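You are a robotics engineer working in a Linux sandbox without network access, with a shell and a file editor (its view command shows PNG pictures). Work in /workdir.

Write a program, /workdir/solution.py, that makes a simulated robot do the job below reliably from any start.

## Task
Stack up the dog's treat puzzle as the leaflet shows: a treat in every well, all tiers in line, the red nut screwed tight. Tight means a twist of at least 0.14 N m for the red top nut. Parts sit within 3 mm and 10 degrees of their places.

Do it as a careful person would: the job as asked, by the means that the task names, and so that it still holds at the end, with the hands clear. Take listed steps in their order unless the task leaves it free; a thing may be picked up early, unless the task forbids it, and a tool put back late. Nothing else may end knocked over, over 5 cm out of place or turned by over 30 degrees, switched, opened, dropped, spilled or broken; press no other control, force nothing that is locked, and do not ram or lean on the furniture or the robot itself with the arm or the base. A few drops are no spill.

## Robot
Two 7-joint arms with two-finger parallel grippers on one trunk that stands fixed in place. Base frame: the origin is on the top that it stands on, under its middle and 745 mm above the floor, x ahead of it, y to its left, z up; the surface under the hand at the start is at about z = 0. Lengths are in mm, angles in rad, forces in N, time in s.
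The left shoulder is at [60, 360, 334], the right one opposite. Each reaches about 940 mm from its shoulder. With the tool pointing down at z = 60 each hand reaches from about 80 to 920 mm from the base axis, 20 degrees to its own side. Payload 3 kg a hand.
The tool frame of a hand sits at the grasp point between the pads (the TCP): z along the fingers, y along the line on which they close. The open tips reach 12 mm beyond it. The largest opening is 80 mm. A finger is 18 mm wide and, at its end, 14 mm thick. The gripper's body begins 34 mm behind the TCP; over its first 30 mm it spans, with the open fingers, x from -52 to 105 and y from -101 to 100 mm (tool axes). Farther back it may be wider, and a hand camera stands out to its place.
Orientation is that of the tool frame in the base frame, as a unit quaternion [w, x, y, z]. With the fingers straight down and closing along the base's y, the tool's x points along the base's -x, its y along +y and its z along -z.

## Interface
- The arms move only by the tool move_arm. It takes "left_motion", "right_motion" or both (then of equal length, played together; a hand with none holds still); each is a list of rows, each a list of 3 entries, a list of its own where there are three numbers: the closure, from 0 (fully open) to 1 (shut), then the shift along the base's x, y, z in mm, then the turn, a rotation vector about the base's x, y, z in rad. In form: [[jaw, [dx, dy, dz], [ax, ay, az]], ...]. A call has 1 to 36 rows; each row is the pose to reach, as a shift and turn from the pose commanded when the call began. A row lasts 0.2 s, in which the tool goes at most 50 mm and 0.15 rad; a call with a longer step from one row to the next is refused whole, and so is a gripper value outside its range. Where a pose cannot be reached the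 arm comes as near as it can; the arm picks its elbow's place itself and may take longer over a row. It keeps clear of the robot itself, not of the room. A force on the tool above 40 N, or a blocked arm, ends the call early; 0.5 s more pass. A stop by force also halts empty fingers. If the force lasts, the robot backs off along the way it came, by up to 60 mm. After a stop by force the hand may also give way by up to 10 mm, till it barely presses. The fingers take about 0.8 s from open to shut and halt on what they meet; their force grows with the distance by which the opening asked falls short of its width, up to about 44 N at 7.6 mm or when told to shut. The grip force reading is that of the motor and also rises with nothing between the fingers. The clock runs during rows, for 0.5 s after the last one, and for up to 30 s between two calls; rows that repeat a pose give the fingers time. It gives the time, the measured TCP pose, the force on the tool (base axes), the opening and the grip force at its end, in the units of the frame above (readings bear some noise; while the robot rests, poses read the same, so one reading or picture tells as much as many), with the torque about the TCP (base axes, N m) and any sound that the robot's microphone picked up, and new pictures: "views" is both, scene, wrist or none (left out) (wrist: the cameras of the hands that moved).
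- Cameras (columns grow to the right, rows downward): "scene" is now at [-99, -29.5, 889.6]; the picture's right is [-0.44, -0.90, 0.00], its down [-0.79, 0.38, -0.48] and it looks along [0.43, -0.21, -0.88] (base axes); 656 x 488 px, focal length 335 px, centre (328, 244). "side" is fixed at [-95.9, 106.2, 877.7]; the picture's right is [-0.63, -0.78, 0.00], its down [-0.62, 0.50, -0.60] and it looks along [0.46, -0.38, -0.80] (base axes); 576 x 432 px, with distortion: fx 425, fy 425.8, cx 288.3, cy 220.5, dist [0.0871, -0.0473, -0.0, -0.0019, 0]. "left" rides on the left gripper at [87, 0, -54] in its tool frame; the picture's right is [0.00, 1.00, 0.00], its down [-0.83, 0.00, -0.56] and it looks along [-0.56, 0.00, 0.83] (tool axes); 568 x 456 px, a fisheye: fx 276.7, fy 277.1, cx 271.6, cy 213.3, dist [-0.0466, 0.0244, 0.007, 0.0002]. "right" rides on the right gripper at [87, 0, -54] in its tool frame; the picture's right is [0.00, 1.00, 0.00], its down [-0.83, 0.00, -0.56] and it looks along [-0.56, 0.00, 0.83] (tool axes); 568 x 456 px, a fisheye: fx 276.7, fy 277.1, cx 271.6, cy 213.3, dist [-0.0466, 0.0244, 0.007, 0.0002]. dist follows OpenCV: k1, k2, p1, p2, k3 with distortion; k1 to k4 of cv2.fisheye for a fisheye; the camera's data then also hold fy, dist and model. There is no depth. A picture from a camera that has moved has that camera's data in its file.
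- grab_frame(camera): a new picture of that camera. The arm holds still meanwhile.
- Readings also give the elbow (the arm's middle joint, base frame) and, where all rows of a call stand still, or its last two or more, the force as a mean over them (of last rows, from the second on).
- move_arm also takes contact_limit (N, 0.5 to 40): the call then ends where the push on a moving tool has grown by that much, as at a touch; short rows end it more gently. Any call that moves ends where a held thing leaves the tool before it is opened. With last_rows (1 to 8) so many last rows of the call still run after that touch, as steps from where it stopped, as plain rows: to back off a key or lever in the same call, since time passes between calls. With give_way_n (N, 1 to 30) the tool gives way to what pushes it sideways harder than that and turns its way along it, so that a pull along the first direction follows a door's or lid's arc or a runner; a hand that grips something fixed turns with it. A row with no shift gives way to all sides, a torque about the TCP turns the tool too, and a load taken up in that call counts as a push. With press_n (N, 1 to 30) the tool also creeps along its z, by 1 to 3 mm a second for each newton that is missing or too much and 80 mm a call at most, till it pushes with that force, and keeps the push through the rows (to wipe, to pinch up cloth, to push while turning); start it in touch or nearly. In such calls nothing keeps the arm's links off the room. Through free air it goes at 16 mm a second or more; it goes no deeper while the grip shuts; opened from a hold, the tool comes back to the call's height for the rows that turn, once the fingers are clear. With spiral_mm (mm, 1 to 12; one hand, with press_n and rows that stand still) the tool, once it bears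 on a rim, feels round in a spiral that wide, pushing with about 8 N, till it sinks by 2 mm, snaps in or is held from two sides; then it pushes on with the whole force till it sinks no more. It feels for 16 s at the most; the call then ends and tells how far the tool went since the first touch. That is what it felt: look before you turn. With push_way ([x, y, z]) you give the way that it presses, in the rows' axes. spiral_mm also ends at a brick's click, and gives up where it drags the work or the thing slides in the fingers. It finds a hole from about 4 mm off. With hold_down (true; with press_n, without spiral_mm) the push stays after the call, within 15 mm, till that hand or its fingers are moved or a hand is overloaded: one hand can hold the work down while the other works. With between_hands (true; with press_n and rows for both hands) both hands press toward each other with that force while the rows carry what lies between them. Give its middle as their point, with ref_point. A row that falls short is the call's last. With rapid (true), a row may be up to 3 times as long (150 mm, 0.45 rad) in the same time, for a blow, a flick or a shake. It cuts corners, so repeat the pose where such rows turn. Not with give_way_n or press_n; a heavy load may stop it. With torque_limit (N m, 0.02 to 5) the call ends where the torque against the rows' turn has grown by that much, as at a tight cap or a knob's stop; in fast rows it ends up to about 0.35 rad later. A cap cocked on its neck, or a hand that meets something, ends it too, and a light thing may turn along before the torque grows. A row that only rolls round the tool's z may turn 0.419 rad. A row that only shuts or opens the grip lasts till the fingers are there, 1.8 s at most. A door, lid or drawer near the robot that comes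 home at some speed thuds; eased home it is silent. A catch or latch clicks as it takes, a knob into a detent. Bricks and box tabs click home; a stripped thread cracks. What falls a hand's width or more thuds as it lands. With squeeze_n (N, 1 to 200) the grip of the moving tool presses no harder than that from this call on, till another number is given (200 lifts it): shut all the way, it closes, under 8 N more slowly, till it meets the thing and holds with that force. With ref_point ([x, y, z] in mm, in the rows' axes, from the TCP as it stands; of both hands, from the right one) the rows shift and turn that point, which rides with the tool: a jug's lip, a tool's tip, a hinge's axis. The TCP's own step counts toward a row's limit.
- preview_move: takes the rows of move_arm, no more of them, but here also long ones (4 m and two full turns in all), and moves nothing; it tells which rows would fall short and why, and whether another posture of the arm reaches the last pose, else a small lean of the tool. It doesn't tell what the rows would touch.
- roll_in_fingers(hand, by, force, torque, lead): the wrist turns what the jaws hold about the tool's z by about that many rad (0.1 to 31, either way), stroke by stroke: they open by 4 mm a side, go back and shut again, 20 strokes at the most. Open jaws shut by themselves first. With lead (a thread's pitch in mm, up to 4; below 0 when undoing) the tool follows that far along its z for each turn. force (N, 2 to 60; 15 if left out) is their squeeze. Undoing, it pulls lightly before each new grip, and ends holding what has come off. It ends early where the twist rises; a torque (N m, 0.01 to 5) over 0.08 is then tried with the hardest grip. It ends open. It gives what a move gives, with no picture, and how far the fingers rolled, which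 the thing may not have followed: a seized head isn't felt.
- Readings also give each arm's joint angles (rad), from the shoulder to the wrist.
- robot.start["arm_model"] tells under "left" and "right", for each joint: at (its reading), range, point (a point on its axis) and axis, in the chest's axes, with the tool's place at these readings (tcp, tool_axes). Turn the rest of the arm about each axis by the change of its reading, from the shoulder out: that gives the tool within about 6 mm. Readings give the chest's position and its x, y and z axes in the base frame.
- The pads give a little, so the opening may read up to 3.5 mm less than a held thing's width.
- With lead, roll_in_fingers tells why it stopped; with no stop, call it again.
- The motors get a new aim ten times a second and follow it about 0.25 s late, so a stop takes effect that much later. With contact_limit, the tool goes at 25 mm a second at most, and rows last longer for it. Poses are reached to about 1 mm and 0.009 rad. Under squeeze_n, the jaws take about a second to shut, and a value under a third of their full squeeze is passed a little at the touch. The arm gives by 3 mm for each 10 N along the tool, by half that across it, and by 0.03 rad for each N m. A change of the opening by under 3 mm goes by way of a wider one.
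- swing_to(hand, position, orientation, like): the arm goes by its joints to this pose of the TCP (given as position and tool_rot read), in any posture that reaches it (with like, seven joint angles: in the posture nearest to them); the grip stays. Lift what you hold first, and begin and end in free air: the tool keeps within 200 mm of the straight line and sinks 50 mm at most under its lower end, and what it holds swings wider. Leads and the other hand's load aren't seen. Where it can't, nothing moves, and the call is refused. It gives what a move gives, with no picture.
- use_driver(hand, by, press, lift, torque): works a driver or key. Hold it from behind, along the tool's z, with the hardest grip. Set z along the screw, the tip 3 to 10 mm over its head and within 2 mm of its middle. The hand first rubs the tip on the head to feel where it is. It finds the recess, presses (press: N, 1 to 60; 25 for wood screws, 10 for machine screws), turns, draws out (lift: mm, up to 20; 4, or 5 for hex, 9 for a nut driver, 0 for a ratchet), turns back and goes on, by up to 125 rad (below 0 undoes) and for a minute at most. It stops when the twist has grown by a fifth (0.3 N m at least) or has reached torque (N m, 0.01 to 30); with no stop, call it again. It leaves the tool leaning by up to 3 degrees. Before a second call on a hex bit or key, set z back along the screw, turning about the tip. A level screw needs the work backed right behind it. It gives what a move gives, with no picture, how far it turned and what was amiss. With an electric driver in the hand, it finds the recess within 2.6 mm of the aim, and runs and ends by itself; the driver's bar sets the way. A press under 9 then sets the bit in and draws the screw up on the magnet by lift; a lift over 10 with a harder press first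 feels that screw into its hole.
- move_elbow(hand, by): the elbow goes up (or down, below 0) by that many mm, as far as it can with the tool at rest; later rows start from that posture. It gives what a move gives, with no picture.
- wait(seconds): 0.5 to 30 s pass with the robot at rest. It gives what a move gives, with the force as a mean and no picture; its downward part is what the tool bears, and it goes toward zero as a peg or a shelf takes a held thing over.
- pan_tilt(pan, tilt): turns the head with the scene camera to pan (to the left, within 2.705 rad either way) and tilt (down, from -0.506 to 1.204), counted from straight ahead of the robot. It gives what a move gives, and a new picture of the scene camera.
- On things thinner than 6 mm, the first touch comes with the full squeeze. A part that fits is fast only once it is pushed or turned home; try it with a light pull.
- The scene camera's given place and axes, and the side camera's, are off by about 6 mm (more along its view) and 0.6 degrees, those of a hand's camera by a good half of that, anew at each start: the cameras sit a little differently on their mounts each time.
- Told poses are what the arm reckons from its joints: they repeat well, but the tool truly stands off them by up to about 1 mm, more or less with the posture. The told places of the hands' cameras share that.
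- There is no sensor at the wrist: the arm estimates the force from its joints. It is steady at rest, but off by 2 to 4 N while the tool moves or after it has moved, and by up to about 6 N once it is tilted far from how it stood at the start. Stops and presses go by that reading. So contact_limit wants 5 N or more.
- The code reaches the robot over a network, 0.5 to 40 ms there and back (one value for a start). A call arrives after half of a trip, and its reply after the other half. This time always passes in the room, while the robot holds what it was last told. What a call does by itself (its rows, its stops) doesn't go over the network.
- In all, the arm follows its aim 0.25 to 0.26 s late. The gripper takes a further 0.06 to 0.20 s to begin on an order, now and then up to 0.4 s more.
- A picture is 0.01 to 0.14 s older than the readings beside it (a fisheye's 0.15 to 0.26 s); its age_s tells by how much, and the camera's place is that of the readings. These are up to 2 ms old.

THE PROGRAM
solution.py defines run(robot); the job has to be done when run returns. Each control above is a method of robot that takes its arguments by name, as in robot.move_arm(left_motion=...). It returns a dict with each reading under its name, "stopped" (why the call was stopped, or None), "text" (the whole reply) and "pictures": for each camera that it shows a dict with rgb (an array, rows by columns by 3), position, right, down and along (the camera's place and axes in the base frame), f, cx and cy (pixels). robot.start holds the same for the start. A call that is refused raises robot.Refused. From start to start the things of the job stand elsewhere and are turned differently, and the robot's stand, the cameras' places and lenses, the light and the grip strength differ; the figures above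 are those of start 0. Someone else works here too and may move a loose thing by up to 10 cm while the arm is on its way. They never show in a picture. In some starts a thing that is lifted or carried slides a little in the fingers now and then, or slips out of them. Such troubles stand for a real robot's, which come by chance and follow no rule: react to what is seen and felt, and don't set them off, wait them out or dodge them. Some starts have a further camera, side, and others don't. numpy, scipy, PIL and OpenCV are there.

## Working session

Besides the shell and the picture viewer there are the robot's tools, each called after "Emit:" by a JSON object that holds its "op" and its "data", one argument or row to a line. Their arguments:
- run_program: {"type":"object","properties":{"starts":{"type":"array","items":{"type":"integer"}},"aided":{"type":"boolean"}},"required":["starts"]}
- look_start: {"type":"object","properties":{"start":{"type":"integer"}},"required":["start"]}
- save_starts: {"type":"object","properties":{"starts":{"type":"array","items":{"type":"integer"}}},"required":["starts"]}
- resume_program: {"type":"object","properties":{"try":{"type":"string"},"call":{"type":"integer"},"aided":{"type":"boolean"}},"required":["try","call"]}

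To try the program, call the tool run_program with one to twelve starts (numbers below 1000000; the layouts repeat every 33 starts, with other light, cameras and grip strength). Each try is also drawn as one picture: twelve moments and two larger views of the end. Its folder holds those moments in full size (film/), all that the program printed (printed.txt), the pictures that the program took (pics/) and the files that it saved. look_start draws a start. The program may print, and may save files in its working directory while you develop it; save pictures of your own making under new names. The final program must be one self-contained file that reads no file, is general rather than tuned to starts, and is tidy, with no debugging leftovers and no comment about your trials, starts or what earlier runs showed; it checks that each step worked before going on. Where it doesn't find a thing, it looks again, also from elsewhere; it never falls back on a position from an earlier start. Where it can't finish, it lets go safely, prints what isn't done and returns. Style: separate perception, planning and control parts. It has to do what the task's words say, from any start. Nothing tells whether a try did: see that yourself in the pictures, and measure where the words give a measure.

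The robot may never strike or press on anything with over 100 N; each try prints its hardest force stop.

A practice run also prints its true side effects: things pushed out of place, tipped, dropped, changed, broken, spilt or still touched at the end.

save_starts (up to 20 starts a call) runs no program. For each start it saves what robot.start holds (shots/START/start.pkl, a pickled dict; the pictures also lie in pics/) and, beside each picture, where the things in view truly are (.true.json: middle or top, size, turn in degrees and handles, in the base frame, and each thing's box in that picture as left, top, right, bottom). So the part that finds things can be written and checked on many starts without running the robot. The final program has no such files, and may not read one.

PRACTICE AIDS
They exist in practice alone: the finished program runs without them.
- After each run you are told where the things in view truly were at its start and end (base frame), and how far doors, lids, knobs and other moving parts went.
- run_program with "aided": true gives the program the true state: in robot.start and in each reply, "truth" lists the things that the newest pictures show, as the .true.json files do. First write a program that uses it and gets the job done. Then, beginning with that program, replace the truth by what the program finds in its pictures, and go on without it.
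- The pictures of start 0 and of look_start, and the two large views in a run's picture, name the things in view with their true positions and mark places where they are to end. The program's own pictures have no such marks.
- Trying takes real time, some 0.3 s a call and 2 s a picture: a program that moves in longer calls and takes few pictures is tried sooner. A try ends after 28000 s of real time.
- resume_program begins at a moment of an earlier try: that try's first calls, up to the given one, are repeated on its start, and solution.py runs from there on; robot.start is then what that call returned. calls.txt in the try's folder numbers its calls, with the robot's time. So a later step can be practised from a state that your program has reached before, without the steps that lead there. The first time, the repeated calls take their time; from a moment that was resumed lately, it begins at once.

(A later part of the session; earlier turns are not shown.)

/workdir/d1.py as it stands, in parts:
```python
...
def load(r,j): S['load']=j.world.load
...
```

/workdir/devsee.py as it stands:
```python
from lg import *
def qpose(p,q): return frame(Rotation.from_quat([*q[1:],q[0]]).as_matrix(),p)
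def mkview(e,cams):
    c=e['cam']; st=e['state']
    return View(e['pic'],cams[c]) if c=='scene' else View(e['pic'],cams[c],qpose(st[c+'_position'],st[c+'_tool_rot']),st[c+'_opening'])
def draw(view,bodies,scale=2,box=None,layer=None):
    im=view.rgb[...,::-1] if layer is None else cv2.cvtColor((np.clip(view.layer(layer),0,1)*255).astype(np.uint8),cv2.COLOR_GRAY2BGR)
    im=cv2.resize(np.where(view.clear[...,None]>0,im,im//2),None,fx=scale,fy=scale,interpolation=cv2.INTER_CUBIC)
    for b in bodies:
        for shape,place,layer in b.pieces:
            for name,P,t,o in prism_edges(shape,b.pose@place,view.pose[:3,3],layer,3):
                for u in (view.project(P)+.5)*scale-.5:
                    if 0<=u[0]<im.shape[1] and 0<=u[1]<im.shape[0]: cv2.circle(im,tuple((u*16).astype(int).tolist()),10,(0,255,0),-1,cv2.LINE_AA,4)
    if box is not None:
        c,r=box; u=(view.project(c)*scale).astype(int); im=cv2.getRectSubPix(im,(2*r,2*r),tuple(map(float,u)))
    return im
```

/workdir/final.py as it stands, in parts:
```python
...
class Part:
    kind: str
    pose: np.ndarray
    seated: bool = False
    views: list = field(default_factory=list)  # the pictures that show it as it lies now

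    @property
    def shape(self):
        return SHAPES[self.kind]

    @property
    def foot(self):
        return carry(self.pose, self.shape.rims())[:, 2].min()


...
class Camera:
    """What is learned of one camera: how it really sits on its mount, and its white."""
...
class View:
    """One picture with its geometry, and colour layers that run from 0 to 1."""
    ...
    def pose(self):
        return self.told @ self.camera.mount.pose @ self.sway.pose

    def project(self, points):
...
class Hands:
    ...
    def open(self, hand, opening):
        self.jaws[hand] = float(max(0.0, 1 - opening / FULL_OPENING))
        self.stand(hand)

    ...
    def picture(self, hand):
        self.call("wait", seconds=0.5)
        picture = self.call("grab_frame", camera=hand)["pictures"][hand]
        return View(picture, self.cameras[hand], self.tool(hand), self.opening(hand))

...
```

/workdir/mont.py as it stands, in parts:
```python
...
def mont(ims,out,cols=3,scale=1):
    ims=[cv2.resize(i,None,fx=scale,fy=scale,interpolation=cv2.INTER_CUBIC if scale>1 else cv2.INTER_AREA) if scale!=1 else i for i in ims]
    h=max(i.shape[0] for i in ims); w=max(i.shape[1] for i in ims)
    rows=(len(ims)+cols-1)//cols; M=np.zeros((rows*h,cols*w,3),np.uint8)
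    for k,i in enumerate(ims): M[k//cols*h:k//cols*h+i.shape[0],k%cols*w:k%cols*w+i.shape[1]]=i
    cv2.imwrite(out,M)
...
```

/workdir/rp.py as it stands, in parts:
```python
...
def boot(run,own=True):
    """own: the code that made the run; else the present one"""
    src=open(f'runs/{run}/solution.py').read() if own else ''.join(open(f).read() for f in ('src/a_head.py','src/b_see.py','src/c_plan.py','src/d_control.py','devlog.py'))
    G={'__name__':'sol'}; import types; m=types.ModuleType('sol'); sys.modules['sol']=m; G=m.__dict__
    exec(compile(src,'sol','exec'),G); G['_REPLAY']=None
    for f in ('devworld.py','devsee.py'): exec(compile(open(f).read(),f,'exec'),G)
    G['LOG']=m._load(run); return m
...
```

Emit:
{"op": "run_program", "data": {
  "starts": [8,13,19,4,5,1,3,6],
  "aided": true
}}

```text
start 8: the program ran to its end; ended at 186 s after 103 calls; force stops 0; side effects: none; picture: runs/023_start8/film.png
truly, at the start (base frame, mm): teal puzzle tier middle [617.0, -423.0, 21.0], turned -39.0 degrees; orange puzzle tier middle [197.0, 9.0, 21.0], turned -27.0 degrees; purple puzzle tier middle [207.0, -325.0, 11.0], turned 123.0 degrees; yellow puzzle cover middle [699.0, -357.0, 17.0], turned -55.0 degrees; round dog treat middle [495.0, -243.0, 18.0], turned -162.0 degrees; round dog treat middle [467.0, -527.0, 12.0], turned -151.0 degrees; round dog treat middle [445.0, -99.0, 18.0], turned 40.0 degrees; round dog treat middle [480.0, -361.0, 18.0], turned -161.0 degrees; round dog treat middle [418.0, -128.0, 18.0], turned 119.0 degrees; round dog treat middle [504.0, -310.0, 18.0], turned 77.0 degrees; round dog treat middle [465.0, -169.0, 18.0], turned 180.0 degrees; round dog treat middle [443.0, -225.0, 18.0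], turned 85.0 degrees; red top nut middle [317.0, -86.0, 21.0], turned 68.0 degrees; puzzle leaflet middle [643.0, -65.0, 133.0], turned -45.0 degrees; puzzle base middle [357.0, -265.0, 74.0], turned -45.0 degrees; white toy board middle [400.0, -223.0, 5.0], turned -45.0 degrees
truly, at the end (base frame, mm): teal puzzle tier middle [617.0, -423.0, 21.0], turned -39.0 degrees; orange puzzle tier middle [197.0, 9.0, 21.0], turned -27.0 degrees; purple puzzle tier middle [357.0, -266.0, 55.0], turned 135.0 degrees; yellow puzzle cover middle [699.0, -357.0, 17.0], turned -55.0 degrees; round dog treat middle [495.0, -243.0, 18.0], turned -162.0 degrees; round dog treat middle [467.0, -527.0, 12.0], turned -151.0 degrees; round dog treat middle [445.0, -99.0, 18.0], turned 40.0 degrees; round dog treat middle [480.0, -361.0, 18.0], turned -161.0 degrees; round dog treat middle [418.0, -128.0, 18.0], turned 119.0 degrees; round dog treat middle [504.0, -310.0, 18.0], turned 77.0 degrees; round dog treat middle [465.0, -169.0, 18.0], turned 180.0 degrees; round dog treat middle [443.0, -225.0, 18.0], turned 85.0 degrees; red top nut middle [317.0, -86.0, 21.0], turned 68.0 degrees
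experiment only purple
   !36 refused swing_to it found no way there; nothing moved
Trying again: the hand could not get down to the purple tier
55 t110 dragged purple by [34.8 -60.8 0.0] now [243.4 -384.2 11.0]
The puzzle is stacked and its nut is tight.
S13 r 1.0.
MB 238 real 376 s; cpu 32 calls 104

start 13: the program ran to its end; ended at 162 s after 91 calls; force stops 0; side effects: none; picture: runs/023_start13/film.png
truly, at the start (base frame, mm): teal puzzle tier middle [685.0, -420.0, 17.0], turned 2.0 degrees; orange puzzle tier middle [233.0, -332.0, 16.0], turned 158.0 degrees; purple puzzle tier middle [245.0, 15.0, 21.0], turned -85.0 degrees; yellow puzzle cover middle [515.0, -348.0, 17.0], turned 50.0 degrees; round dog treat middle [340.0, -90.0, 18.0], turned 150.0 degrees; round dog treat middle [569.0, -471.0, 18.0], turned 47.0 degrees; round dog treat middle [86.0, -199.0, 8.0], turned 109.0 degrees; round dog treat middle [409.0, -513.0, 8.0], turned 45.0 degrees; round dog treat middle [395.0, -27.0, 18.0], turned 166.0 degrees; round dog treat middle [453.0, -536.0, 8.0], turned 1.0 degrees; round dog treat middle [417.0, -160.0, 18.0], turned 45.0 degrees; round dog treat middle [439.0, -104.0, 18.0], turned -170.0 degrees; red top nut middle [526.0, -229.0, 21.0], turned -153.0 degrees; puzzle leaflet middle [629.0, -64.0, 133.0], turned -45.0 degrees; puzzle base middle [357.0, -265.0, 74.0], turned -45.0 degrees; white toy board middle [400.0, -223.0, 5.0], turned -45.0 degrees
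truly, at the end (base frame, mm): teal puzzle tier middle [685.0, -420.0, 17.0], turned 2.0 degrees; orange puzzle tier middle [357.0, -266.0, 55.0], turned 135.0 degrees; purple puzzle tier middle [245.0, 15.0, 21.0], turned -85.0 degrees; yellow puzzle cover middle [515.0, -348.0, 17.0], turned 50.0 degrees; round dog treat middle [340.0, -90.0, 18.0], turned 150.0 degrees; round dog treat middle [569.0, -471.0, 18.0], turned 47.0 degrees; round dog treat middle [86.0, -199.0, 8.0], turned 109.0 degrees; round dog treat middle [409.0, -513.0, 8.0], turned 45.0 degrees; round dog treat middle [395.0, -27.0, 18.0], turned 166.0 degrees; round dog treat middle [453.0, -536.0, 8.0], turned 1.0 degrees; round dog treat middle [417.0, -160.0, 18.0], turned 45.0 degrees; round dog treat middle [439.0, -104.0, 18.0], turned -170.0 degrees; red top nut middle [526.0, -229.0, 21.0], turned -153.0 degrees
experiment only orange
   !47 refused swing_to it found no way there; nothing moved
   !50 refused swing_to it found no way there; nothing moved
   !52 refused swing_to it found no way there; nothing moved
   !54 refused swing_to it found no way there; nothing moved
Trying again: the right arm finds no way to its goal
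   !57 refused swing_to it found no way there; nothing moved
The puzzle is stacked and its nut is tight.
S13 r 1.0.
MB 239 real 327 s; cpu 30 calls 92

start 19: the program ran to its end; ended at 165 s after 93 calls; force stops 0; side effects: none; picture: runs/023_start19/film.png
truly, at the start (base frame, mm): teal puzzle tier middle [689.0, -355.0, 21.0], turned 147.0 degrees; orange puzzle tier middle [209.0, -315.0, 11.0], turned 149.0 degrees; purple puzzle tier middle [305.0, 38.0, 21.0], turned -157.0 degrees; yellow puzzle cover middle [552.0, -304.0, 17.0], turned -135.0 degrees; round dog treat middle [443.0, -76.0, 18.0], turned 51.0 degrees; round dog treat middle [586.0, -501.0, 8.0], turned 28.0 degrees; round dog treat middle [491.0, -109.0, 18.0], turned -59.0 degrees; round dog treat middle [409.0, -501.0, 8.0], turned -175.0 degrees; round dog treat middle [144.0, -5.0, 8.0], turned 0.0 degrees; round dog treat middle [274.0, -118.0, 18.0], turned -6.0 degrees; round dog treat middle [139.0, -86.0, 18.0], turned 94.0 degrees; round dog treat middle [422.0, -421.0, 18.0], turned 89.0 degrees; red top nut middle [527.0, -210.0, 21.0], turned -120.0 degrees; puzzle leaflet middle [658.0, -90.0, 133.0], turned -46.0 degrees; puzzle base middle [357.0, -265.0, 74.0], turned -45.0 degrees; white toy board middle [400.0, -223.0, 5.0], turned -45.0 degrees
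truly, at the end (base frame, mm): teal puzzle tier middle [689.0, -355.0, 21.0], turned 147.0 degrees; orange puzzle tier middle [358.0, -266.0, 55.0], turned 135.0 degrees; purple puzzle tier middle [305.0, 38.0, 21.0], turned -157.0 degrees; yellow puzzle cover middle [552.0, -304.0, 17.0], turned -135.0 degrees; round dog treat middle [443.0, -76.0, 18.0], turned 51.0 degrees; round dog treat middle [586.0, -501.0, 8.0], turned 28.0 degrees; round dog treat middle [491.0, -109.0, 18.0], turned -59.0 degrees; round dog treat middle [409.0, -501.0, 8.0], turned -175.0 degrees; round dog treat middle [144.0, -5.0, 8.0], turned 0.0 degrees; round dog treat middle [274.0, -118.0, 18.0], turned -6.0 degrees; round dog treat middle [139.0, -86.0, 18.0], turned 94.0 degrees; round dog treat middle [422.0, -421.0, 18.0], turned 89.0 degrees; red top nut middle [527.0, -210.0, 21.0], turned -120.0 degrees
experiment only orange
45 t90 dragged orange by [22.5 -39.0 0.0] now [229.1 -353.1 11.1]
The puzzle is stacked and its nut is tight.
S13 r 1.4.
MB 238 real 340 s; cpu 26 calls 94

start 4: the program ran to its end; ended at 401 s after 273 calls; force stops 0; side effects: none; picture: runs/023_start4/film.png
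truly, at the start (base frame, mm): teal puzzle tier middle [654.0, -460.0, 16.0], turned 27.0 degrees; orange puzzle tier middle [325.0, 11.0, 21.0], turned -37.0 degrees; purple puzzle tier middle [204.0, -55.0, 21.0], turned -141.0 degrees; yellow puzzle cover middle [552.0, -304.0, 17.0], turned -135.0 degrees; round dog treat middle [263.0, -354.0, 8.0], turned 90.0 degrees; round dog treat middle [166.0, -274.0, 8.0], turned 178.0 degrees; round dog treat middle [206.0, 80.0, 8.0], turned -4.0 degrees; round dog treat middle [378.0, -462.0, 8.0], turned -117.0 degrees; round dog treat middle [419.0, -186.0, 18.0], turned 114.0 degrees; round dog treat middle [537.0, -510.0, 18.0], turned -16.0 degrees; round dog treat middle [71.0, -170.0, 8.0], turned -38.0 degrees; round dog treat middle [500.0, -182.0, 18.0], turned -111.0 degrees; red top nut middle [386.0, -109.0, 21.0], turned 0.0 degrees; puzzle leaflet middle [629.0, -64.0, 133.0], turned -45.0 degrees; puzzle base middle [357.0, -265.0, 74.0], turned -45.0 degrees; white toy board middle [400.0, -223.0, 5.0], turned -45.0 degrees
truly, at the end (base frame, mm): teal puzzle tier middle [654.0, -460.0, 16.0], turned 27.0 degrees; orange puzzle tier middle [325.0, 11.0, 21.0], turned -37.0 degrees; purple puzzle tier middle [204.0, -55.0, 21.0], turned -141.0 degrees; yellow puzzle cover middle [552.0, -304.0, 17.0], turned -135.0 degrees; round dog treat middle [395.0, -303.0, 34.0], turned -14.0 degrees; round dog treat middle [166.0, -274.0, 8.0], turned 178.0 degrees; round dog treat middle [320.0, -226.0, 34.0], turned -125.0 degrees; round dog treat middle [378.0, -462.0, 8.0], turned -117.0 degrees; round dog treat middle [282.0, -115.0, 18.0], turned -81.0 degrees; round dog treat middle [537.0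, -510.0, 18.0], turned -16.0 degrees; round dog treat middle [71.0, -170.0, 8.0], turned -38.0 degrees; round dog treat middle [500.0, -182.0, 18.0], turned -111.0 degrees; red top nut middle [386.0, -109.0, 21.0], turned 0.0 degrees
experiment drop
   (slip injected) 51
Trying again: the treat is not between the fingers
Trying again: the treat stands on its side in the well
   (slip injected) 168
Trying again: the treat is not between the fingers
Trying again: the treat stands on its side in the well
The puzzle is stacked and its nut is tight.
S13 r p 0.7. r MEND r p r 1.6.
MB 245 real 758 s; cpu 36 calls 274

start 5: the program ran to its end; ended at 439 s after 269 calls; force stops 0; side effects: none; picture: runs/023_start5/film.png
truly, at the start (base frame, mm): teal puzzle tier middle [690.0, -411.0, 18.0], turned -28.0 degrees; orange puzzle tier middle [368.0, -69.0, 21.0], turned -62.0 degrees; purple puzzle tier middle [183.0, 36.0, 17.0], turned -150.0 degrees; yellow puzzle cover middle [473.0, -536.0, 15.0], turned 74.0 degrees; round dog treat middle [140.0, -107.0, 18.0], turned 162.0 degrees; round dog treat middle [383.0, -449.0, 12.0], turned 134.0 degrees; round dog treat middle [131.0, -251.0, 8.0], turned 117.0 degrees; round dog treat middle [485.0, -393.0, 18.0], turned 150.0 degrees; round dog treat middle [95.0, -165.0, 8.0], turned -112.0 degrees; round dog treat middle [216.0, -325.0, 8.0], turned -33.0 degrees; round dog treat middle [307.0, -393.0, 8.0], turned -45.0 degrees; round dog treat middle [624.0, -461.0, 12.0], turned -131.0 degrees; red top nut middle [510.0, -163.0, 21.0], turned -153.0 degrees; puzzle leaflet middle [629.0, -64.0, 133.0], turned -45.0 degrees; puzzle base middle [357.0, -265.0, 74.0], turned -45.0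 degrees; white toy board middle [400.0, -223.0, 5.0], turned -45.0 degrees
truly, at the end (base frame, mm): teal puzzle tier middle [690.0, -411.0, 18.0], turned -28.0 degrees; orange puzzle tier middle [368.0, -69.0, 21.0], turned -62.0 degrees; purple puzzle tier middle [183.0, 36.0, 17.0], turned -150.0 degrees; yellow puzzle cover middle [473.0, -536.0, 15.0], turned 74.0 degrees; round dog treat middle [140.0, -107.0, 18.0], turned 162.0 degrees; round dog treat middle [383.0, -449.0, 12.0], turned 134.0 degrees; round dog treat middle [131.0, -251.0, 8.0], turned 117.0 degrees; round dog treat middle [485.0, -393.0, 18.0], turned 150.0 degrees; round dog treat middle [95.0, -165.0, 8.0], turned -112.0 degrees; round dog treat middle [216.0, -325.0, 8.0], turned -33.0 degrees; round dog treat middle [307.0, -393.0, 8.0], turned -45.0 degrees; round dog treat middle [624.0, -461.0, 12.0], turned -131.0 degrees; red top nut middle [466.0, -188.0, 21.0], turned 176.0 degrees
experiment tumble1
!! red 'NoneType' object has no attribute 'poses'
   !50 refused swing_to it found no way there; nothing moved
   !55 refused swing_to it found no way there; nothing moved
   !56 refused swing_to it found no way there; nothing moved
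   !57 refused swing_to it found no way there; nothing moved
   !90 refused swing_to it found no way there; nothing moved
!! red 'NoneType' object has no attribute 'poses'
   !121 refused swing_to it found no way there; nothing moved
   !126 refused swing_to it found no way there; nothing moved
   !127 refused swing_to it found no way there; nothing moved
   !128 refused swing_to it found no way there; nothing moved
   !161 refused swing_to it found no way there; nothing moved
!! red 'NoneType' object has no attribute 'poses'
   !192 refused swing_to it found no way there; nothing moved
   !197 refused swing_to it found no way there; nothing moved
   !198 refused swing_to it found no way there; nothing moved
   !199 refused swing_to it found no way there; nothing moved
   !232 refused swing_to it found no way there; nothing moved
!! red 'NoneType' object has no attribute 'poses'
The puzzle is stacked and its nut is tight.
S13 r
MB 254 real 1014 s; cpu 29 calls 270

start 1: the program ran to its end; ended at 321 s after 161 calls; force stops 0; side effects: none; picture: runs/023_start1/film.png
truly, at the start (base frame, mm): teal puzzle tier middle [663.0, -447.0, 16.0], turned 63.0 degrees; orange puzzle tier middle [269.0, 38.0, 21.0], turned -57.0 degrees; purple puzzle tier middle [151.0, 25.0, 17.0], turned -43.0 degrees; yellow puzzle cover middle [522.0, -352.0, 17.0], turned 47.0 degrees; round dog treat middle [480.0, -264.0, 18.0], turned 22.0 degrees; round dog treat middle [371.0, -129.0, 18.0], turned -120.0 degrees; round dog treat middle [185.0, -272.0, 8.0], turned -134.0 degrees; round dog treat middle [663.0, -327.0, 18.0], turned -25.0 degrees; round dog treat middle [99.0, -214.0, 8.0], turned -37.0 degrees; round dog treat middle [499.0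, -217.0, 18.0], turned -54.0 degrees; round dog treat middle [474.0, -93.0, 18.0], turned 172.0 degrees; round dog treat middle [511.0, -156.0, 18.0], turned 143.0 degrees; red top nut middle [403.0, -460.0, 18.0], turned 133.0 degrees; puzzle leaflet middle [661.0, -90.0, 133.0], turned -46.0 degrees; puzzle base middle [357.0, -265.0, 74.0], turned -45.0 degrees; white toy board middle [400.0, -223.0, 5.0], turned -45.0 degrees
truly, at the end (base frame, mm): teal puzzle tier middle [520.0, -349.0, 35.0], turned 46.0 degrees; orange puzzle tier middle [197.0, -101.0, 21.0], turned -121.0 degrees; purple puzzle tier middle [345.0, 50.0, 21.0], turned -20.0 degrees; yellow puzzle cover middle [522.0, -352.0, 17.0], turned 47.0 degrees; round dog treat middle [480.0, -264.0, 18.0], turned 22.0 degrees; round dog treat middle [371.0, -129.0, 18.0], turned -120.0 degrees; round dog treat middle [185.0, -272.0, 8.0], turned -134.0 degrees; round dog treat middle [663.0, -327.0, 18.0], turned -25.0 degrees; round dog treat middle [99.0, -214.0, 8.0], turned -37.0 degrees; round dog treat middle [499.0, -217.0, 18.0], turned -54.0 degrees; round dog treat middle [474.0, -93.0, 18.0], turned 172.0 degrees; round dog treat middle [511.0, -156.0, 18.0], turned 143.0 degrees; red top nut middle [403.0, -460.0, 18.0], turned 133.0 degrees
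experiment tumble2
!! teal 'NoneType' object has no attribute 'poses'
orange 60 69 [([196.0, -100.0, 21.0], 0, -120.0)] [('[195 -101 21]', '[-0 0 100]')]
no yellow
purple 152 161 [([345.0, 50.0, 21.0], 0, -20.0)] [('[344 48 21]', '[-0 0 100]')]
The puzzle is stacked and its nut is tight.
S13 r r p r
MB 325 real 626 s; cpu 59 calls 162

start 3: the program ran to its end; ended at 1141 s after 457 calls; force stops 0; side effects: tower orange was dropped, not set down; tower cover was dropped, not set down; tower purple was dropped, not set down; tower teal was dropped, not set down; picture: runs/023_start3/film.png
truly, at the start (base frame, mm): teal puzzle tier middle [680.0, -409.0, 19.0], turned 121.0 degrees; orange puzzle tier middle [318.0, -71.0, 21.0], turned -135.0 degrees; purple puzzle tier middle [196.0, 50.0, 18.0], turned 3.0 degrees; yellow puzzle cover middle [552.0, -304.0, 17.0], turned -135.0 degrees; round dog treat middle [278.0, -381.0, 8.0], turned -44.0 degrees; round dog treat middle [501.0, -412.0, 18.0], turned 33.0 degrees; round dog treat middle [414.0, -95.0, 18.0], turned -175.0 degrees; round dog treat middle [464.0, -215.0, 18.0], turned 48.0 degrees; round dog treat middle [97.0, -72.0, 12.0], turned 69.0 degrees; round dog treat middle [495.0, -182.0, 18.0], turned -107.0 degrees; round dog treat middle [449.0, -160.0, 18.0], turned 48.0 degrees; round dog treat middle [445.0, -505.0, 12.0], turned -30.0 degrees; red top nut middle [471.0, -112.0, 21.0], turned 139.0 degrees; puzzle leaflet middle [635.0, -63.0, 133.0], turned -45.0 degrees; puzzle base middle [357.0, -265.0, 74.0], turned -45.0 degrees; white toy board middle [400.0, -223.0, 5.0], turned -45.0 degrees
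truly, at the end (base frame, mm): teal puzzle tier middle [357.0, -266.0, 55.0], turned 135.0 degrees; orange puzzle tier middle [357.0, -266.0, 77.0], turned -45.0 degrees; purple puzzle tier middle [357.0, -265.0, 99.0], turned 135.0 degrees; yellow puzzle cover middle [357.0, -265.0, 117.0], turned 141.0 degrees; round dog treat middle [278.0, -381.0, 8.0], turned -44.0 degrees; round dog treat middle [501.0, -412.0, 18.0], turned 33.0 degrees; round dog treat middle [414.0, -95.0, 18.0], turned -175.0 degrees; round dog treat middle [481.0, -199.0, 18.0], turned 58.0 degrees; round dog treat middle [96.0, -71.0, 12.0], turned 69.0 degrees; round dog treat middle [499.0, -178.0, 18.0], turned -109.0 degrees; round dog treat middle [467.0, -144.0, 18.0], turned 55.0 degrees; round dog treat middle [445.0, -505.0, 12.0], turned -29.0 degrees; red top nut middle [357.0, -265.0, 136.0], turned -134.0 degrees
experiment middrop
   (slip injected) 51
Trying again: the teal tier is not between the fingers
   (slip injected) 120
Trying again: the orange tier is not between the fingers
   (slip injected) 167
Trying again: the purple tier is not between the fingers
   (slip injected) 210
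Trying again: the yellow cover is not between the fingers
   (slip injected) 260
Trying again: the red nut is not between the fingers
   !287 roll_in_fingers the grip shut on nothing
Trying again: the red nut is not on the post
   !351 roll_in_fingers the grip shut on nothing
Trying again: the red nut is not on the post
   !412 refused swing_to it found no way there; nothing moved
The puzzle is stacked and its nut is tight.
S13 r 1.0. p 1.4. 1.0. p 1.0. r r p r 0.0.
MB 285 real 2095 s; cpu 52 calls 458

start 6: the program ran to its end; ended at 462 s after 280 calls; force stops 0; side effects: none; picture: runs/023_start6/film.png
truly, at the start (base frame, mm): teal puzzle tier middle [453.0, -544.0, 11.0], turned 140.0 degrees; orange puzzle tier middle [318.0, -71.0, 21.0], turned -135.0 degrees; purple puzzle tier middle [251.0, 35.0, 21.0], turned 25.0 degrees; yellow puzzle cover middle [552.0, -304.0, 17.0], turned -135.0 degrees; round dog treat middle [190.0, -175.0, 18.0], turned -45.0 degrees; round dog treat middle [364.0, -425.0, 8.0], turned 112.0 degrees; round dog treat middle [397.0, -143.0, 18.0], turned -149.0 degrees; round dog treat middle [578.0, -495.0, 13.0], turned 125.0 degrees; round dog treat middle [243.0, -170.0, 18.0], turned -74.0 degrees; round dog treat middle [547.0, -530.0, 12.0], turned 138.0 degrees; round dog treat middle [125.0, -36.0, 8.0], turned 41.0 degrees; round dog treat middle [485.0, -404.0, 18.0], turned -24.0 degrees; red top nut middle [438.0, -209.0, 21.0], turned -102.0 degrees; puzzle leaflet middle [629.0, -64.0, 133.0], turned -45.0 degrees; puzzle base middle [357.0, -265.0, 74.0], turned -45.0 degrees; white toy board middle [400.0, -223.0, 5.0], turned -45.0 degrees
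truly, at the end (base frame, mm): teal puzzle tier middle [354.0, -264.0, 55.0], turned 135.0 degrees; orange puzzle tier middle [356.0, -186.0, 32.0], turned -46.0 degrees; purple puzzle tier middle [251.0, 35.0, 21.0], turned 25.0 degrees; yellow puzzle cover middle [552.0, -304.0, 17.0], turned -135.0 degrees; round dog treat middle [189.0, -175.0, 18.0], turned -45.0 degrees; round dog treat middle [364.0, -425.0, 8.0], turned 112.0 degrees; round dog treat middle [397.0, -143.0, 18.0], turned -149.0 degrees; round dog treat middle [578.0, -495.0, 13.0], turned 125.0 degrees; round dog treat middle [243.0, -170.0, 18.0], turned -74.0 degrees; round dog treat middle [547.0, -530.0, 12.0], turned 138.0 degrees; round dog treat middle [125.0, -36.0, 8.0], turned 41.0 degrees; round dog treat middle [485.0, -404.0, 18.0], turned -24.0 degrees; red top nut middle [462.0, -196.0, 21.0], turned -65.0 degrees
experiment middrop
   (slip injected) 50
Trying again: the teal tier is not between the fingers
Trying again: the stack is not to be seen
Trying again: the teal tier needs another grip
   (slip injected) 117
Trying again: the orange tier is not between the fingers
158 t280 dragged orange by [-17.7 17.7 0.0] now [351.0 -185.8 21.0]
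Giving up: no try succeeded
Not done: the orange tier is not in its place; the purple tier is not in its place; the yellow cover is not in its place; the red nut is not in its place
S13 0.0. p p p p p p p p p p p p p p p p p p p p p p p p p p p
MB 281 real 898 s; cpu 97 calls 281
```

```bash
cd /workdir && cat runs/023_start6/trace.txt | cut -c1-110 | head -24; cat runs/023_start3/trace.txt | cut -c1-130 | tail -14; python3 - <<'E'
import pickle
for run,name in (('023_start6','orange'),('023_start3','nut')):
    L=pickle.load(open(f'runs/{run}/log.pkl','rb')); last=None
    for i,(n,k,o) in enumerate(L):
        if isinstance(o,dict):
            for t in o.get('truth') or []:
                if name in t['name']:
                    x=(t['centre'],t['tilt'],t['yaw'],t['foot_top_z'])
                    if x!=last: print(run,i,x)
                    last=x
E
```

```text
32 t55 survey 13 parts; mounts [-2.0 -0.4 -8.1] [3.2 1.2 9.5]
43 t87 take teal r [452.8 -543.0 11.2] tilt 0  
64 t118 take teal r [383.7 -359.6 32.0] tilt 12  
87 t143 take teal r [606.1 -386.2 21.7] tilt 0  
98 t175   check teal True 1v [3.0 1.4 0.8 0.4] true off [0.0 0.0 0.0] tilt 0 yaw 0
109 t190 take orange l [317.3 -71.5 21.3] tilt 0  
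130 t230 take orange l [365.2 -194.3 28.8] tilt 7 REPLAN RELAY
135 t238 take orange l [367.1 -194.2 21.0] tilt 0 REPLAN 
140 t245 take orange l [368.6 -198.2 39.9] tilt 11 REPLAN RELAY
145 t259 take orange l [369.4 -196.2 21.8] tilt 0 REPLAN RELAY
163 t286 take orange l [351.0 -185.8 21.0] tilt 0 REPLAN 
168 t290 take orange l [359.0 -187.4 21.3] tilt 0 REPLAN 
173 t299 take orange l [361.6 -192.5 40.8] tilt 12 REPLAN 
178 t305 take orange l [361.1 -188.0 31.7] tilt 15 REPLAN 
186 t320 take orange l [355.9 -187.8 35.8] tilt 7 REPLAN RELAY
191 t325 take orange l [358.7 -186.5 21.4] tilt 0 REPLAN 
196 t333 take orange l [361.4 -192.4 41.3] tilt 12 REPLAN 
201 t338 take orange l [360.8 -188.0 31.1] tilt 15 REPLAN 
206 t351 take orange l [359.3 -187.0 21.2] tilt 0 REPLAN RELAY
211 t360 take orange l [361.5 -193.0 41.2] tilt 12 REPLAN 
216 t365 take orange l [360.5 -187.7 31.5] tilt 14 REPLAN 
221 t377 take orange l [359.5 -186.7 21.5] tilt 0 REPLAN RELAY
226 t386 take orange l [362.3 -193.5 40.8] tilt 12 REPLAN 
231 t392 take orange l [361.2 -188.3 32.6] tilt 15 REPLAN 
191 t299   check purple True 1v [0.1 -0.4 1.0 -0.3] true off [0.7 0.7 0.0] tilt 180 yaw 0
202 t316 take yellow r [551.1 -303.6 17.9] tilt 0  
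223 t346 take yellow l [452.9 -251.6 24.4] tilt 12 REPLAN 
233 t356 take yellow l [453.3 -251.4 24.8] tilt 14  
242 t366   check yellow True 1v [-0.3 -0.4 1.0 0.1] true off [0.7 -0.7 0.0] tilt 180 yaw 0
252 t382 take red l [469.8 -109.7 21.6] tilt 0  
274 t413 take red l [429.6 -176.7 22.0] tilt 0  
311 t557 take red r [246.1 -361.9 12.0] tilt 0  RELAY
333 t584 take red l [518.1 -268.8 22.2] tilt 0  
378 t837 take red r [420.5 1.8 17.6] tilt 90  RELAY
399 t869 take red l [520.2 -269.8 27.8] tilt 90 REPLAN 
409 t885 take red l [520.9 -269.3 28.7] tilt 90  RELAY
430 t908 take red l [521.8 -263.7 22.1] tilt 0  
456 t1138   check red True 1v [0.4 -0.5 2.0 -0.0] true off [-0.0 0.0 0.8] tilt 0
023_start6 0 ([318.0, -71.0, 21.0], 0, -135.0, [10.0, 32.0])
023_start6 109 ([318.0, -70.0, 106.0], 0, -136.0, [95.0, 117.0])
023_start6 110 ([319.0, -70.0, 186.0], 0, -136.0, [175.0, 197.0])
023_start6 111 ([359.0, -264.0, 185.0], 0, -45.0, [174.0, 197.0])
023_start6 112 ([359.0, -264.0, 162.0], 0, -46.0, [150.0, 173.0])
023_start6 113 ([364.0, -195.0, 162.0], 0, -45.0, [151.0, 173.0])
023_start6 114 ([365.0, -194.0, 33.0], 2, -45.0, [21.0, 44.0])
023_start6 152 ([365.0, -194.0, 33.0], 1, -45.0, [21.0, 44.0])
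023_start6 153 ([365.0, -194.0, 32.0], 2, -45.0, [21.0, 44.0])
023_start6 155 ([358.0, -188.0, 32.0], 2, -45.0, [21.0, 44.0])
023_start6 156 ([356.0, -186.0, 32.0], 3, -46.0, [19.0, 46.0])
023_start3 0 ([471.0, -112.0, 21.0], 0, 139.0, [10.0, 33.0])
023_start3 251 ([470.0, -110.0, 21.0], 0, 138.0, [10.0, 33.0])
023_start3 252 ([470.0, -109.0, 105.0], 0, 138.0, [94.0, 116.0])
023_start3 253 ([469.0, -110.0, 185.0], 0, 138.0, [174.0, 196.0])
023_start3 254 ([356.0, -266.0, 185.0], 0, -117.0, [173.0, 196.0])
023_start3 255 ([357.0, -266.0, 165.0], 1, -117.0, [154.0, 177.0])
023_start3 256 ([391.0, -218.0, 164.0], 0, -117.0, [153.0, 176.0])
023_start3 257 ([432.0, -177.0, 21.0], 180, 25.0, [10.0, 33.0])
023_start3 274 ([431.0, -176.0, 105.0], 180, 25.0, [94.0, 117.0])
023_start3 275 ([431.0, -177.0, 186.0], 179, 29.0, [174.0, 197.0])
023_start3 276 ([357.0, -267.0, 185.0], 180, -30.0, [174.0, 197.0])
023_start3 277 ([358.0, -266.0, 165.0], 179, -31.0, [153.0, 176.0])
023_start3 278 ([358.0, -265.0, 164.0], 180, -31.0, [153.0, 176.0])
023_start3 280 ([358.0, -267.0, 164.0], 180, -31.0, [153.0, 176.0])
023_start3 281 ([358.0, -267.0, 148.0], 180, -31.0, [137.0, 160.0])
023_start3 282 ([358.0, -266.0, 148.0], 180, -31.0, [137.0, 160.0])
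023_start3 283 ([356.0, -265.0, 148.0], 180, -14.0, [137.0, 160.0])
023_start3 284 ([357.0, -264.0, 148.0], 180, -14.0, [137.0, 160.0])
023_start3 285 ([340.0, -265.0, 140.0], 140, -48.0, [116.0, 165.0])
023_start3 286 ([340.0, -259.0, 140.0], 140, -39.0, [119.0, 162.0])
023_start3 287 ([246.0, -362.0, 11.0], 180, -123.0, [0.0, 23.0])
023_start3 310 ([246.0, -361.0, 11.0], 180, -123.0, [0.0, 23.0])
023_start3 311 ([275.0, -392.0, 85.0], 180, -123.0, [74.0, 97.0])
023_start3 312 ([276.0, -392.0, 85.0], 180, -123.0, [74.0, 97.0])
023_start3 314 ([275.0, -392.0, 146.0], 179, -123.0, [135.0, 158.0])
023_start3 315 ([519.0, -271.0, 146.0], 180, -78.0, [135.0, 157.0])
023_start3 316 ([519.0, -271.0, 66.0], 180, -78.0, [54.0, 77.0])
023_start3 317 ([519.0, -271.0, 66.0], 180, -78.0, [55.0, 77.0])
023_start3 319 ([519.0, -271.0, 33.0], 180, -78.0, [22.0, 44.0])
023_start3 320 ([518.0, -271.0, 21.0], 180, -78.0, [10.0, 33.0])
023_start3 332 ([517.0, -271.0, 21.0], 180, -78.0, [10.0, 33.0])
023_start3 333 ([517.0, -270.0, 106.0], 180, -78.0, [95.0, 118.0])
023_start3 334 ([518.0, -270.0, 145.0], 180, -78.0, [134.0, 156.0])
023_start3 335 ([359.0, -267.0, 164.0], 180, 12.0, [153.0, 176.0])
023_start3 338 ([358.0, -267.0, 164.0], 180, 12.0, [153.0, 175.0])
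023_start3 339 ([358.0, -267.0, 148.0], 179, 12.0, [136.0, 160.0])
023_start3 340 ([356.0, -267.0, 148.0], 179, 12.0, [136.0, 160.0])
023_start3 341 ([357.0, -266.0, 148.0], 180, 28.0, [137.0, 160.0])
023_start3 342 ([358.0, -266.0, 148.0], 180, 28.0, [137.0, 160.0])
023_start3 343 ([358.0, -265.0, 148.0], 180, 43.0, [137.0, 160.0])
023_start3 345 ([357.0, -264.0, 148.0], 180, 58.0, [137.0, 160.0])
023_start3 347 ([357.0, -264.0, 148.0], 180, 74.0, [137.0, 160.0])
023_start3 349 ([357.0, -263.0, 148.0], 180, 90.0, [137.0, 160.0])
023_start3 350 ([357.0, -264.0, 148.0], 180, 90.0, [137.0, 160.0])
023_start3 351 ([420.0, -1.0, 17.0], 90, -136.0, [-5.0, 39.0])
023_start3 376 ([418.0, 1.0, 17.0], 90, -137.0, [-5.0, 39.0])
023_start3 377 ([399.0, -18.0, 98.0], 90, -137.0, [76.0, 120.0])
023_start3 378 ([399.0, -18.0, 97.0], 90, -138.0, [75.0, 120.0])
023_start3 382 ([522.0, -271.0, 112.0], 90, -30.0, [91.0, 134.0])
023_start3 383 ([522.0, -270.0, 112.0], 90, -30.0, [91.0, 134.0])
023_start3 384 ([521.0, -270.0, 72.0], 90, -30.0, [51.0, 94.0])
023_start3 389 ([522.0, -271.0, 39.0], 90, -30.0, [17.0, 60.0])
023_start3 390 ([522.0, -271.0, 28.0], 90, -30.0, [6.0, 49.0])
023_start3 392 ([522.0, -271.0, 28.0], 90, -30.0, [6.0, 50.0])
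023_start3 408 ([521.0, -271.0, 28.0], 90, -30.0, [6.0, 50.0])
023_start3 409 ([533.0, -248.0, 110.0], 90, -30.0, [88.0, 132.0])
023_start3 410 ([534.0, -248.0, 109.0], 90, -30.0, [88.0, 131.0])
023_start3 413 ([471.0, -222.0, 72.0], 27, 137.0, [52.0, 91.0])
023_start3 414 ([519.0, -271.0, 71.0], 27, 138.0, [52.0, 91.0])
023_start3 415 ([519.0, -271.0, 71.0], 27, 138.0, [51.0, 91.0])
023_start3 417 ([521.0, -271.0, 39.0], 27, 138.0, [19.0, 59.0])
023_start3 418 ([520.0, -271.0, 28.0], 27, 137.0, [8.0, 48.0])
023_start3 419 ([524.0, -265.0, 21.0], 0, 135.0, [10.0, 33.0])
023_start3 429 ([522.0, -263.0, 21.0], 0, 135.0, [10.0, 33.0])
023_start3 430 ([522.0, -264.0, 106.0], 1, 136.0, [95.0, 118.0])
023_start3 431 ([523.0, -264.0, 145.0], 1, 136.0, [133.0, 157.0])
023_start3 432 ([356.0, -265.0, 165.0], 1, -134.0, [153.0, 177.0])
023_start3 433 ([356.0, -266.0, 165.0], 1, -134.0, [153.0, 176.0])
023_start3 435 ([357.0, -266.0, 166.0], 1, -134.0, [154.0, 177.0])
023_start3 436 ([357.0, -265.0, 144.0], 0, -134.0, [132.0, 155.0])
023_start3 438 ([357.0, -265.0, 143.0], 0, -118.0, [131.0, 154.0])
023_start3 440 ([357.0, -265.0, 141.0], 0, -103.0, [130.0, 153.0])
023_start3 442 ([357.0, -265.0, 140.0], 0, -87.0, [129.0, 151.0])
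023_start3 444 ([357.0, -265.0, 139.0], 0, -71.0, [128.0, 150.0])
023_start3 446 ([357.0, -265.0, 138.0], 0, -56.0, [127.0, 149.0])
023_start3 448 ([357.0, -265.0, 137.0], 0, -41.0, [125.0, 148.0])
023_start3 450 ([357.0, -265.0, 136.0], 0, -131.0, [125.0, 148.0])
023_start3 452 ([357.0, -265.0, 136.0], 0, -134.0, [125.0, 148.0])
```

```bash
cd /workdir && cat > crop.py <<'E'
from rp import *
import cv2
def crops(m,name,calls,half=70,zoom=2.5):
    ims=[]
    for i in calls:
        n,k,o=m.LOG[i]
        if n!='grab_frame': continue
        T=[t for t in o.get('truth') or [] if name in t['name']]
        if not T: continue
        p=o['pictures'][k['camera']]; v=m.View(p,m.Camera()); c=np.array([T[0]['centre']],float)
        u=v.project(c)[0].round().astype(int); d=np.linalg.norm(c[0]-v.pose[:3,3])
        if not(20<u[0]<548 and 0<u[1]<380): continue
        im=np.pad(p['rgb'],((300,300),(300,300),(0,0)))[u[1]+300-half:u[1]+300+half,u[0]+300-half:u[0]+300+half,::-1]
        im=cv2.resize(np.ascontiguousarray(im),None,fx=zoom,fy=zoom,interpolation=cv2.INTER_CUBIC)
        cv2.putText(im,f"{i} d{d:.0f} t{T[0]['tilt']}",(3,14),0,0.5,(255,255,0),1); ims.append(im)
    return ims
E
cat > z.py <<'E'
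from crop import *
m=boot('023_start3',own=False)
a=crops(m,'purple',range(167,183),130,1.35)[:4]+crops(m,'yellow',range(210,234),130,1.35)[:4]
b=crops(m,'nut',range(240,252),50,3.5)[-2:]+crops(m,'nut',range(260,274),50,3.5)[:3]+crops(m,'nut',range(352,410),50,3.5)[:7]
mont(a+b,'v/a.png',4,1)
E
python3 z.py
```

```text
(no output)
```

View /workdir/v/a.png

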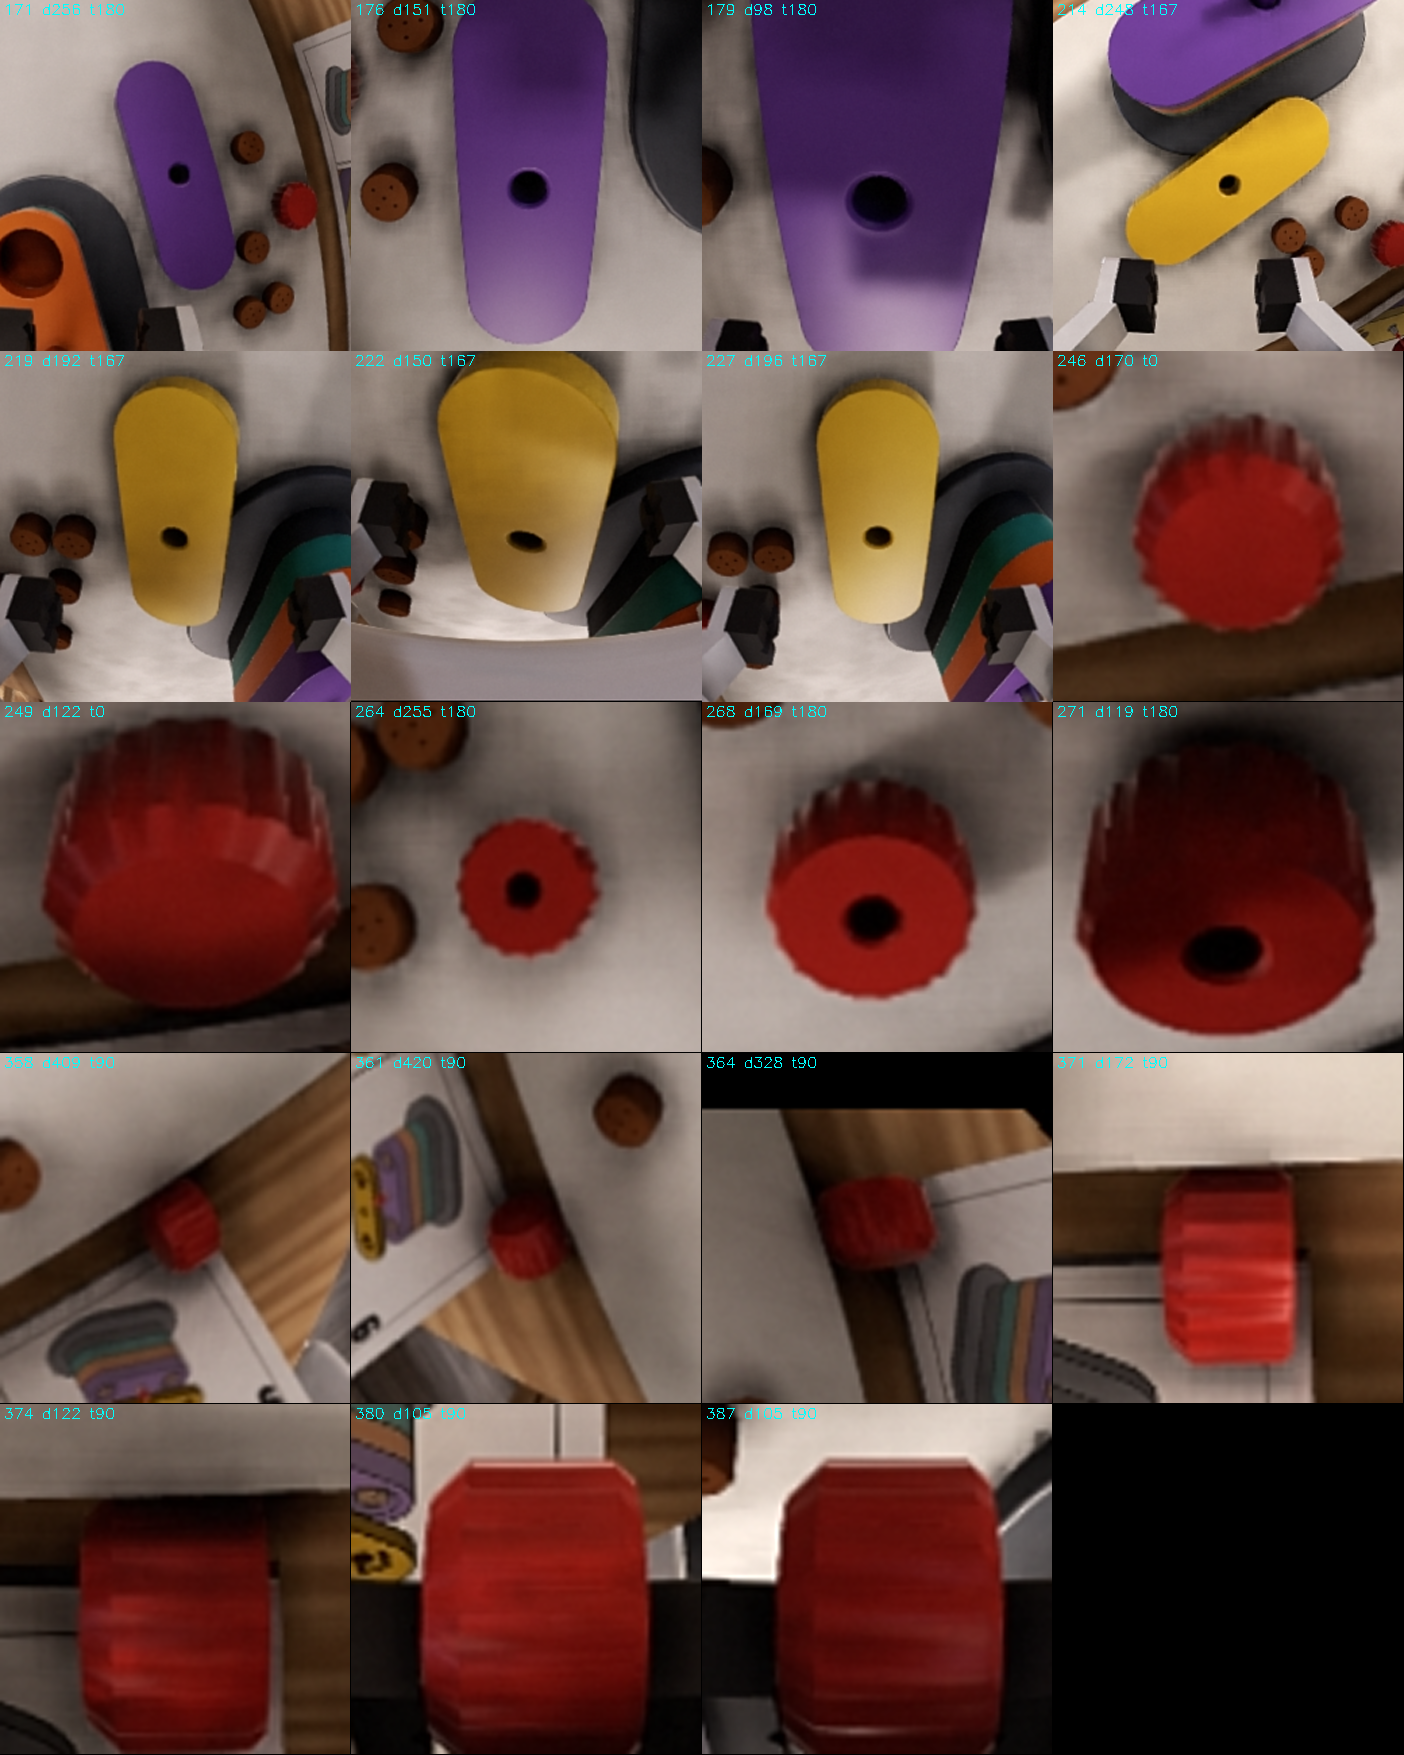

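```bash
cd /workdir && python3 slips.py 0 2>/dev/null | cut -c1-230 | grep -v "^021\|^023" | head -60
```

```text
(no output)
```

```bash
cd /workdir && for p in 01 020 022; do python3 slips.py $p 2>&1 | cut -c1-200 | tail -40; done
```

```text
022_start13 68 swing_to w22.8 dt 5.1 from [340. -91.  31.] at [ 327. -206.  160.] 
     [('round dog treat', 330.0, -132.0, 18.0, 180)]
022_start2 249 swing_to w22.7 dt 5.3 from [ 421. -529.   21.] at [ 410. -342.  162.] 
     [('round dog treat', 428.0, -407.0, 18.0, 0)]
```

```bash
cd /workdir && ls runs | tr '\n' ' '; grep -il "slip\|left the tool\|not between" runs/*/printed.txt | tr '\n' ' '; echo; grep -h -i "left the tool" runs/0[01]*/printed.txt runs/020*/printed.txt runs/022*/printed.txt | cut -c1-120 | head -30; ls runs/*/log.pkl | wc -l
```

```text
002_start1 004_start0 005_start0 006_start0 007_start0 008_start0 009_start0 010_start0 011_start0 012_start0 013_start26 013_start5 014_start1 014_start16 014_start20 014_start21 014_start22 014_start29 014_start3 014_start32 014_start6 014_start9 015_start1 015_start11 015_start4 015_start7 016_start4 017_start4 018_start4 019_start10 019_start11 019_start31 019_start4 020_start19 020_start31 020_start4 020_start7 021_start1 021_start3 021_start4 021_start5 022_start13 022_start14 022_start15 022_start18 022_start2 022_start31 022_start7 022_start8 023_start1 023_start13 023_start19 023_start3 023_start4 023_start5 023_start6 023_start8 runs/019_start11/printed.txt runs/019_start4/printed.txt runs/021_start1/printed.txt runs/021_start3/printed.txt runs/021_start4/printed.txt runs/022_start13/printed.txt runs/022_start14/printed.txt runs/022_start2/printed.txt runs/023_start3/printed.txt runs/023_start4/printed.txt runs/023_start6/printed.txt 
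   !96 move_arm stopped in row 4 (right hand): the held thing left the tool; the commanded pose is now the measured one
   !91 swing_to stopped (right hand): the held thing left the tool; the commanded pose is now the measured one
   !174 swing_to stopped (left hand): the held thing left the tool; the commanded pose is now the measured one
   !68 swing_to stopped (left hand): the held thing left the tool; the commanded pose is now the measured one
   !276 swing_to stopped (left hand): the held thing left the tool; the commanded pose is now the measured one
   !311 swing_to stopped (left hand): the held thing left the tool; the commanded pose is now the measured one
   !249 swing_to stopped (right hand): the held thing left the tool; the commanded pose is now the measured one
39
```

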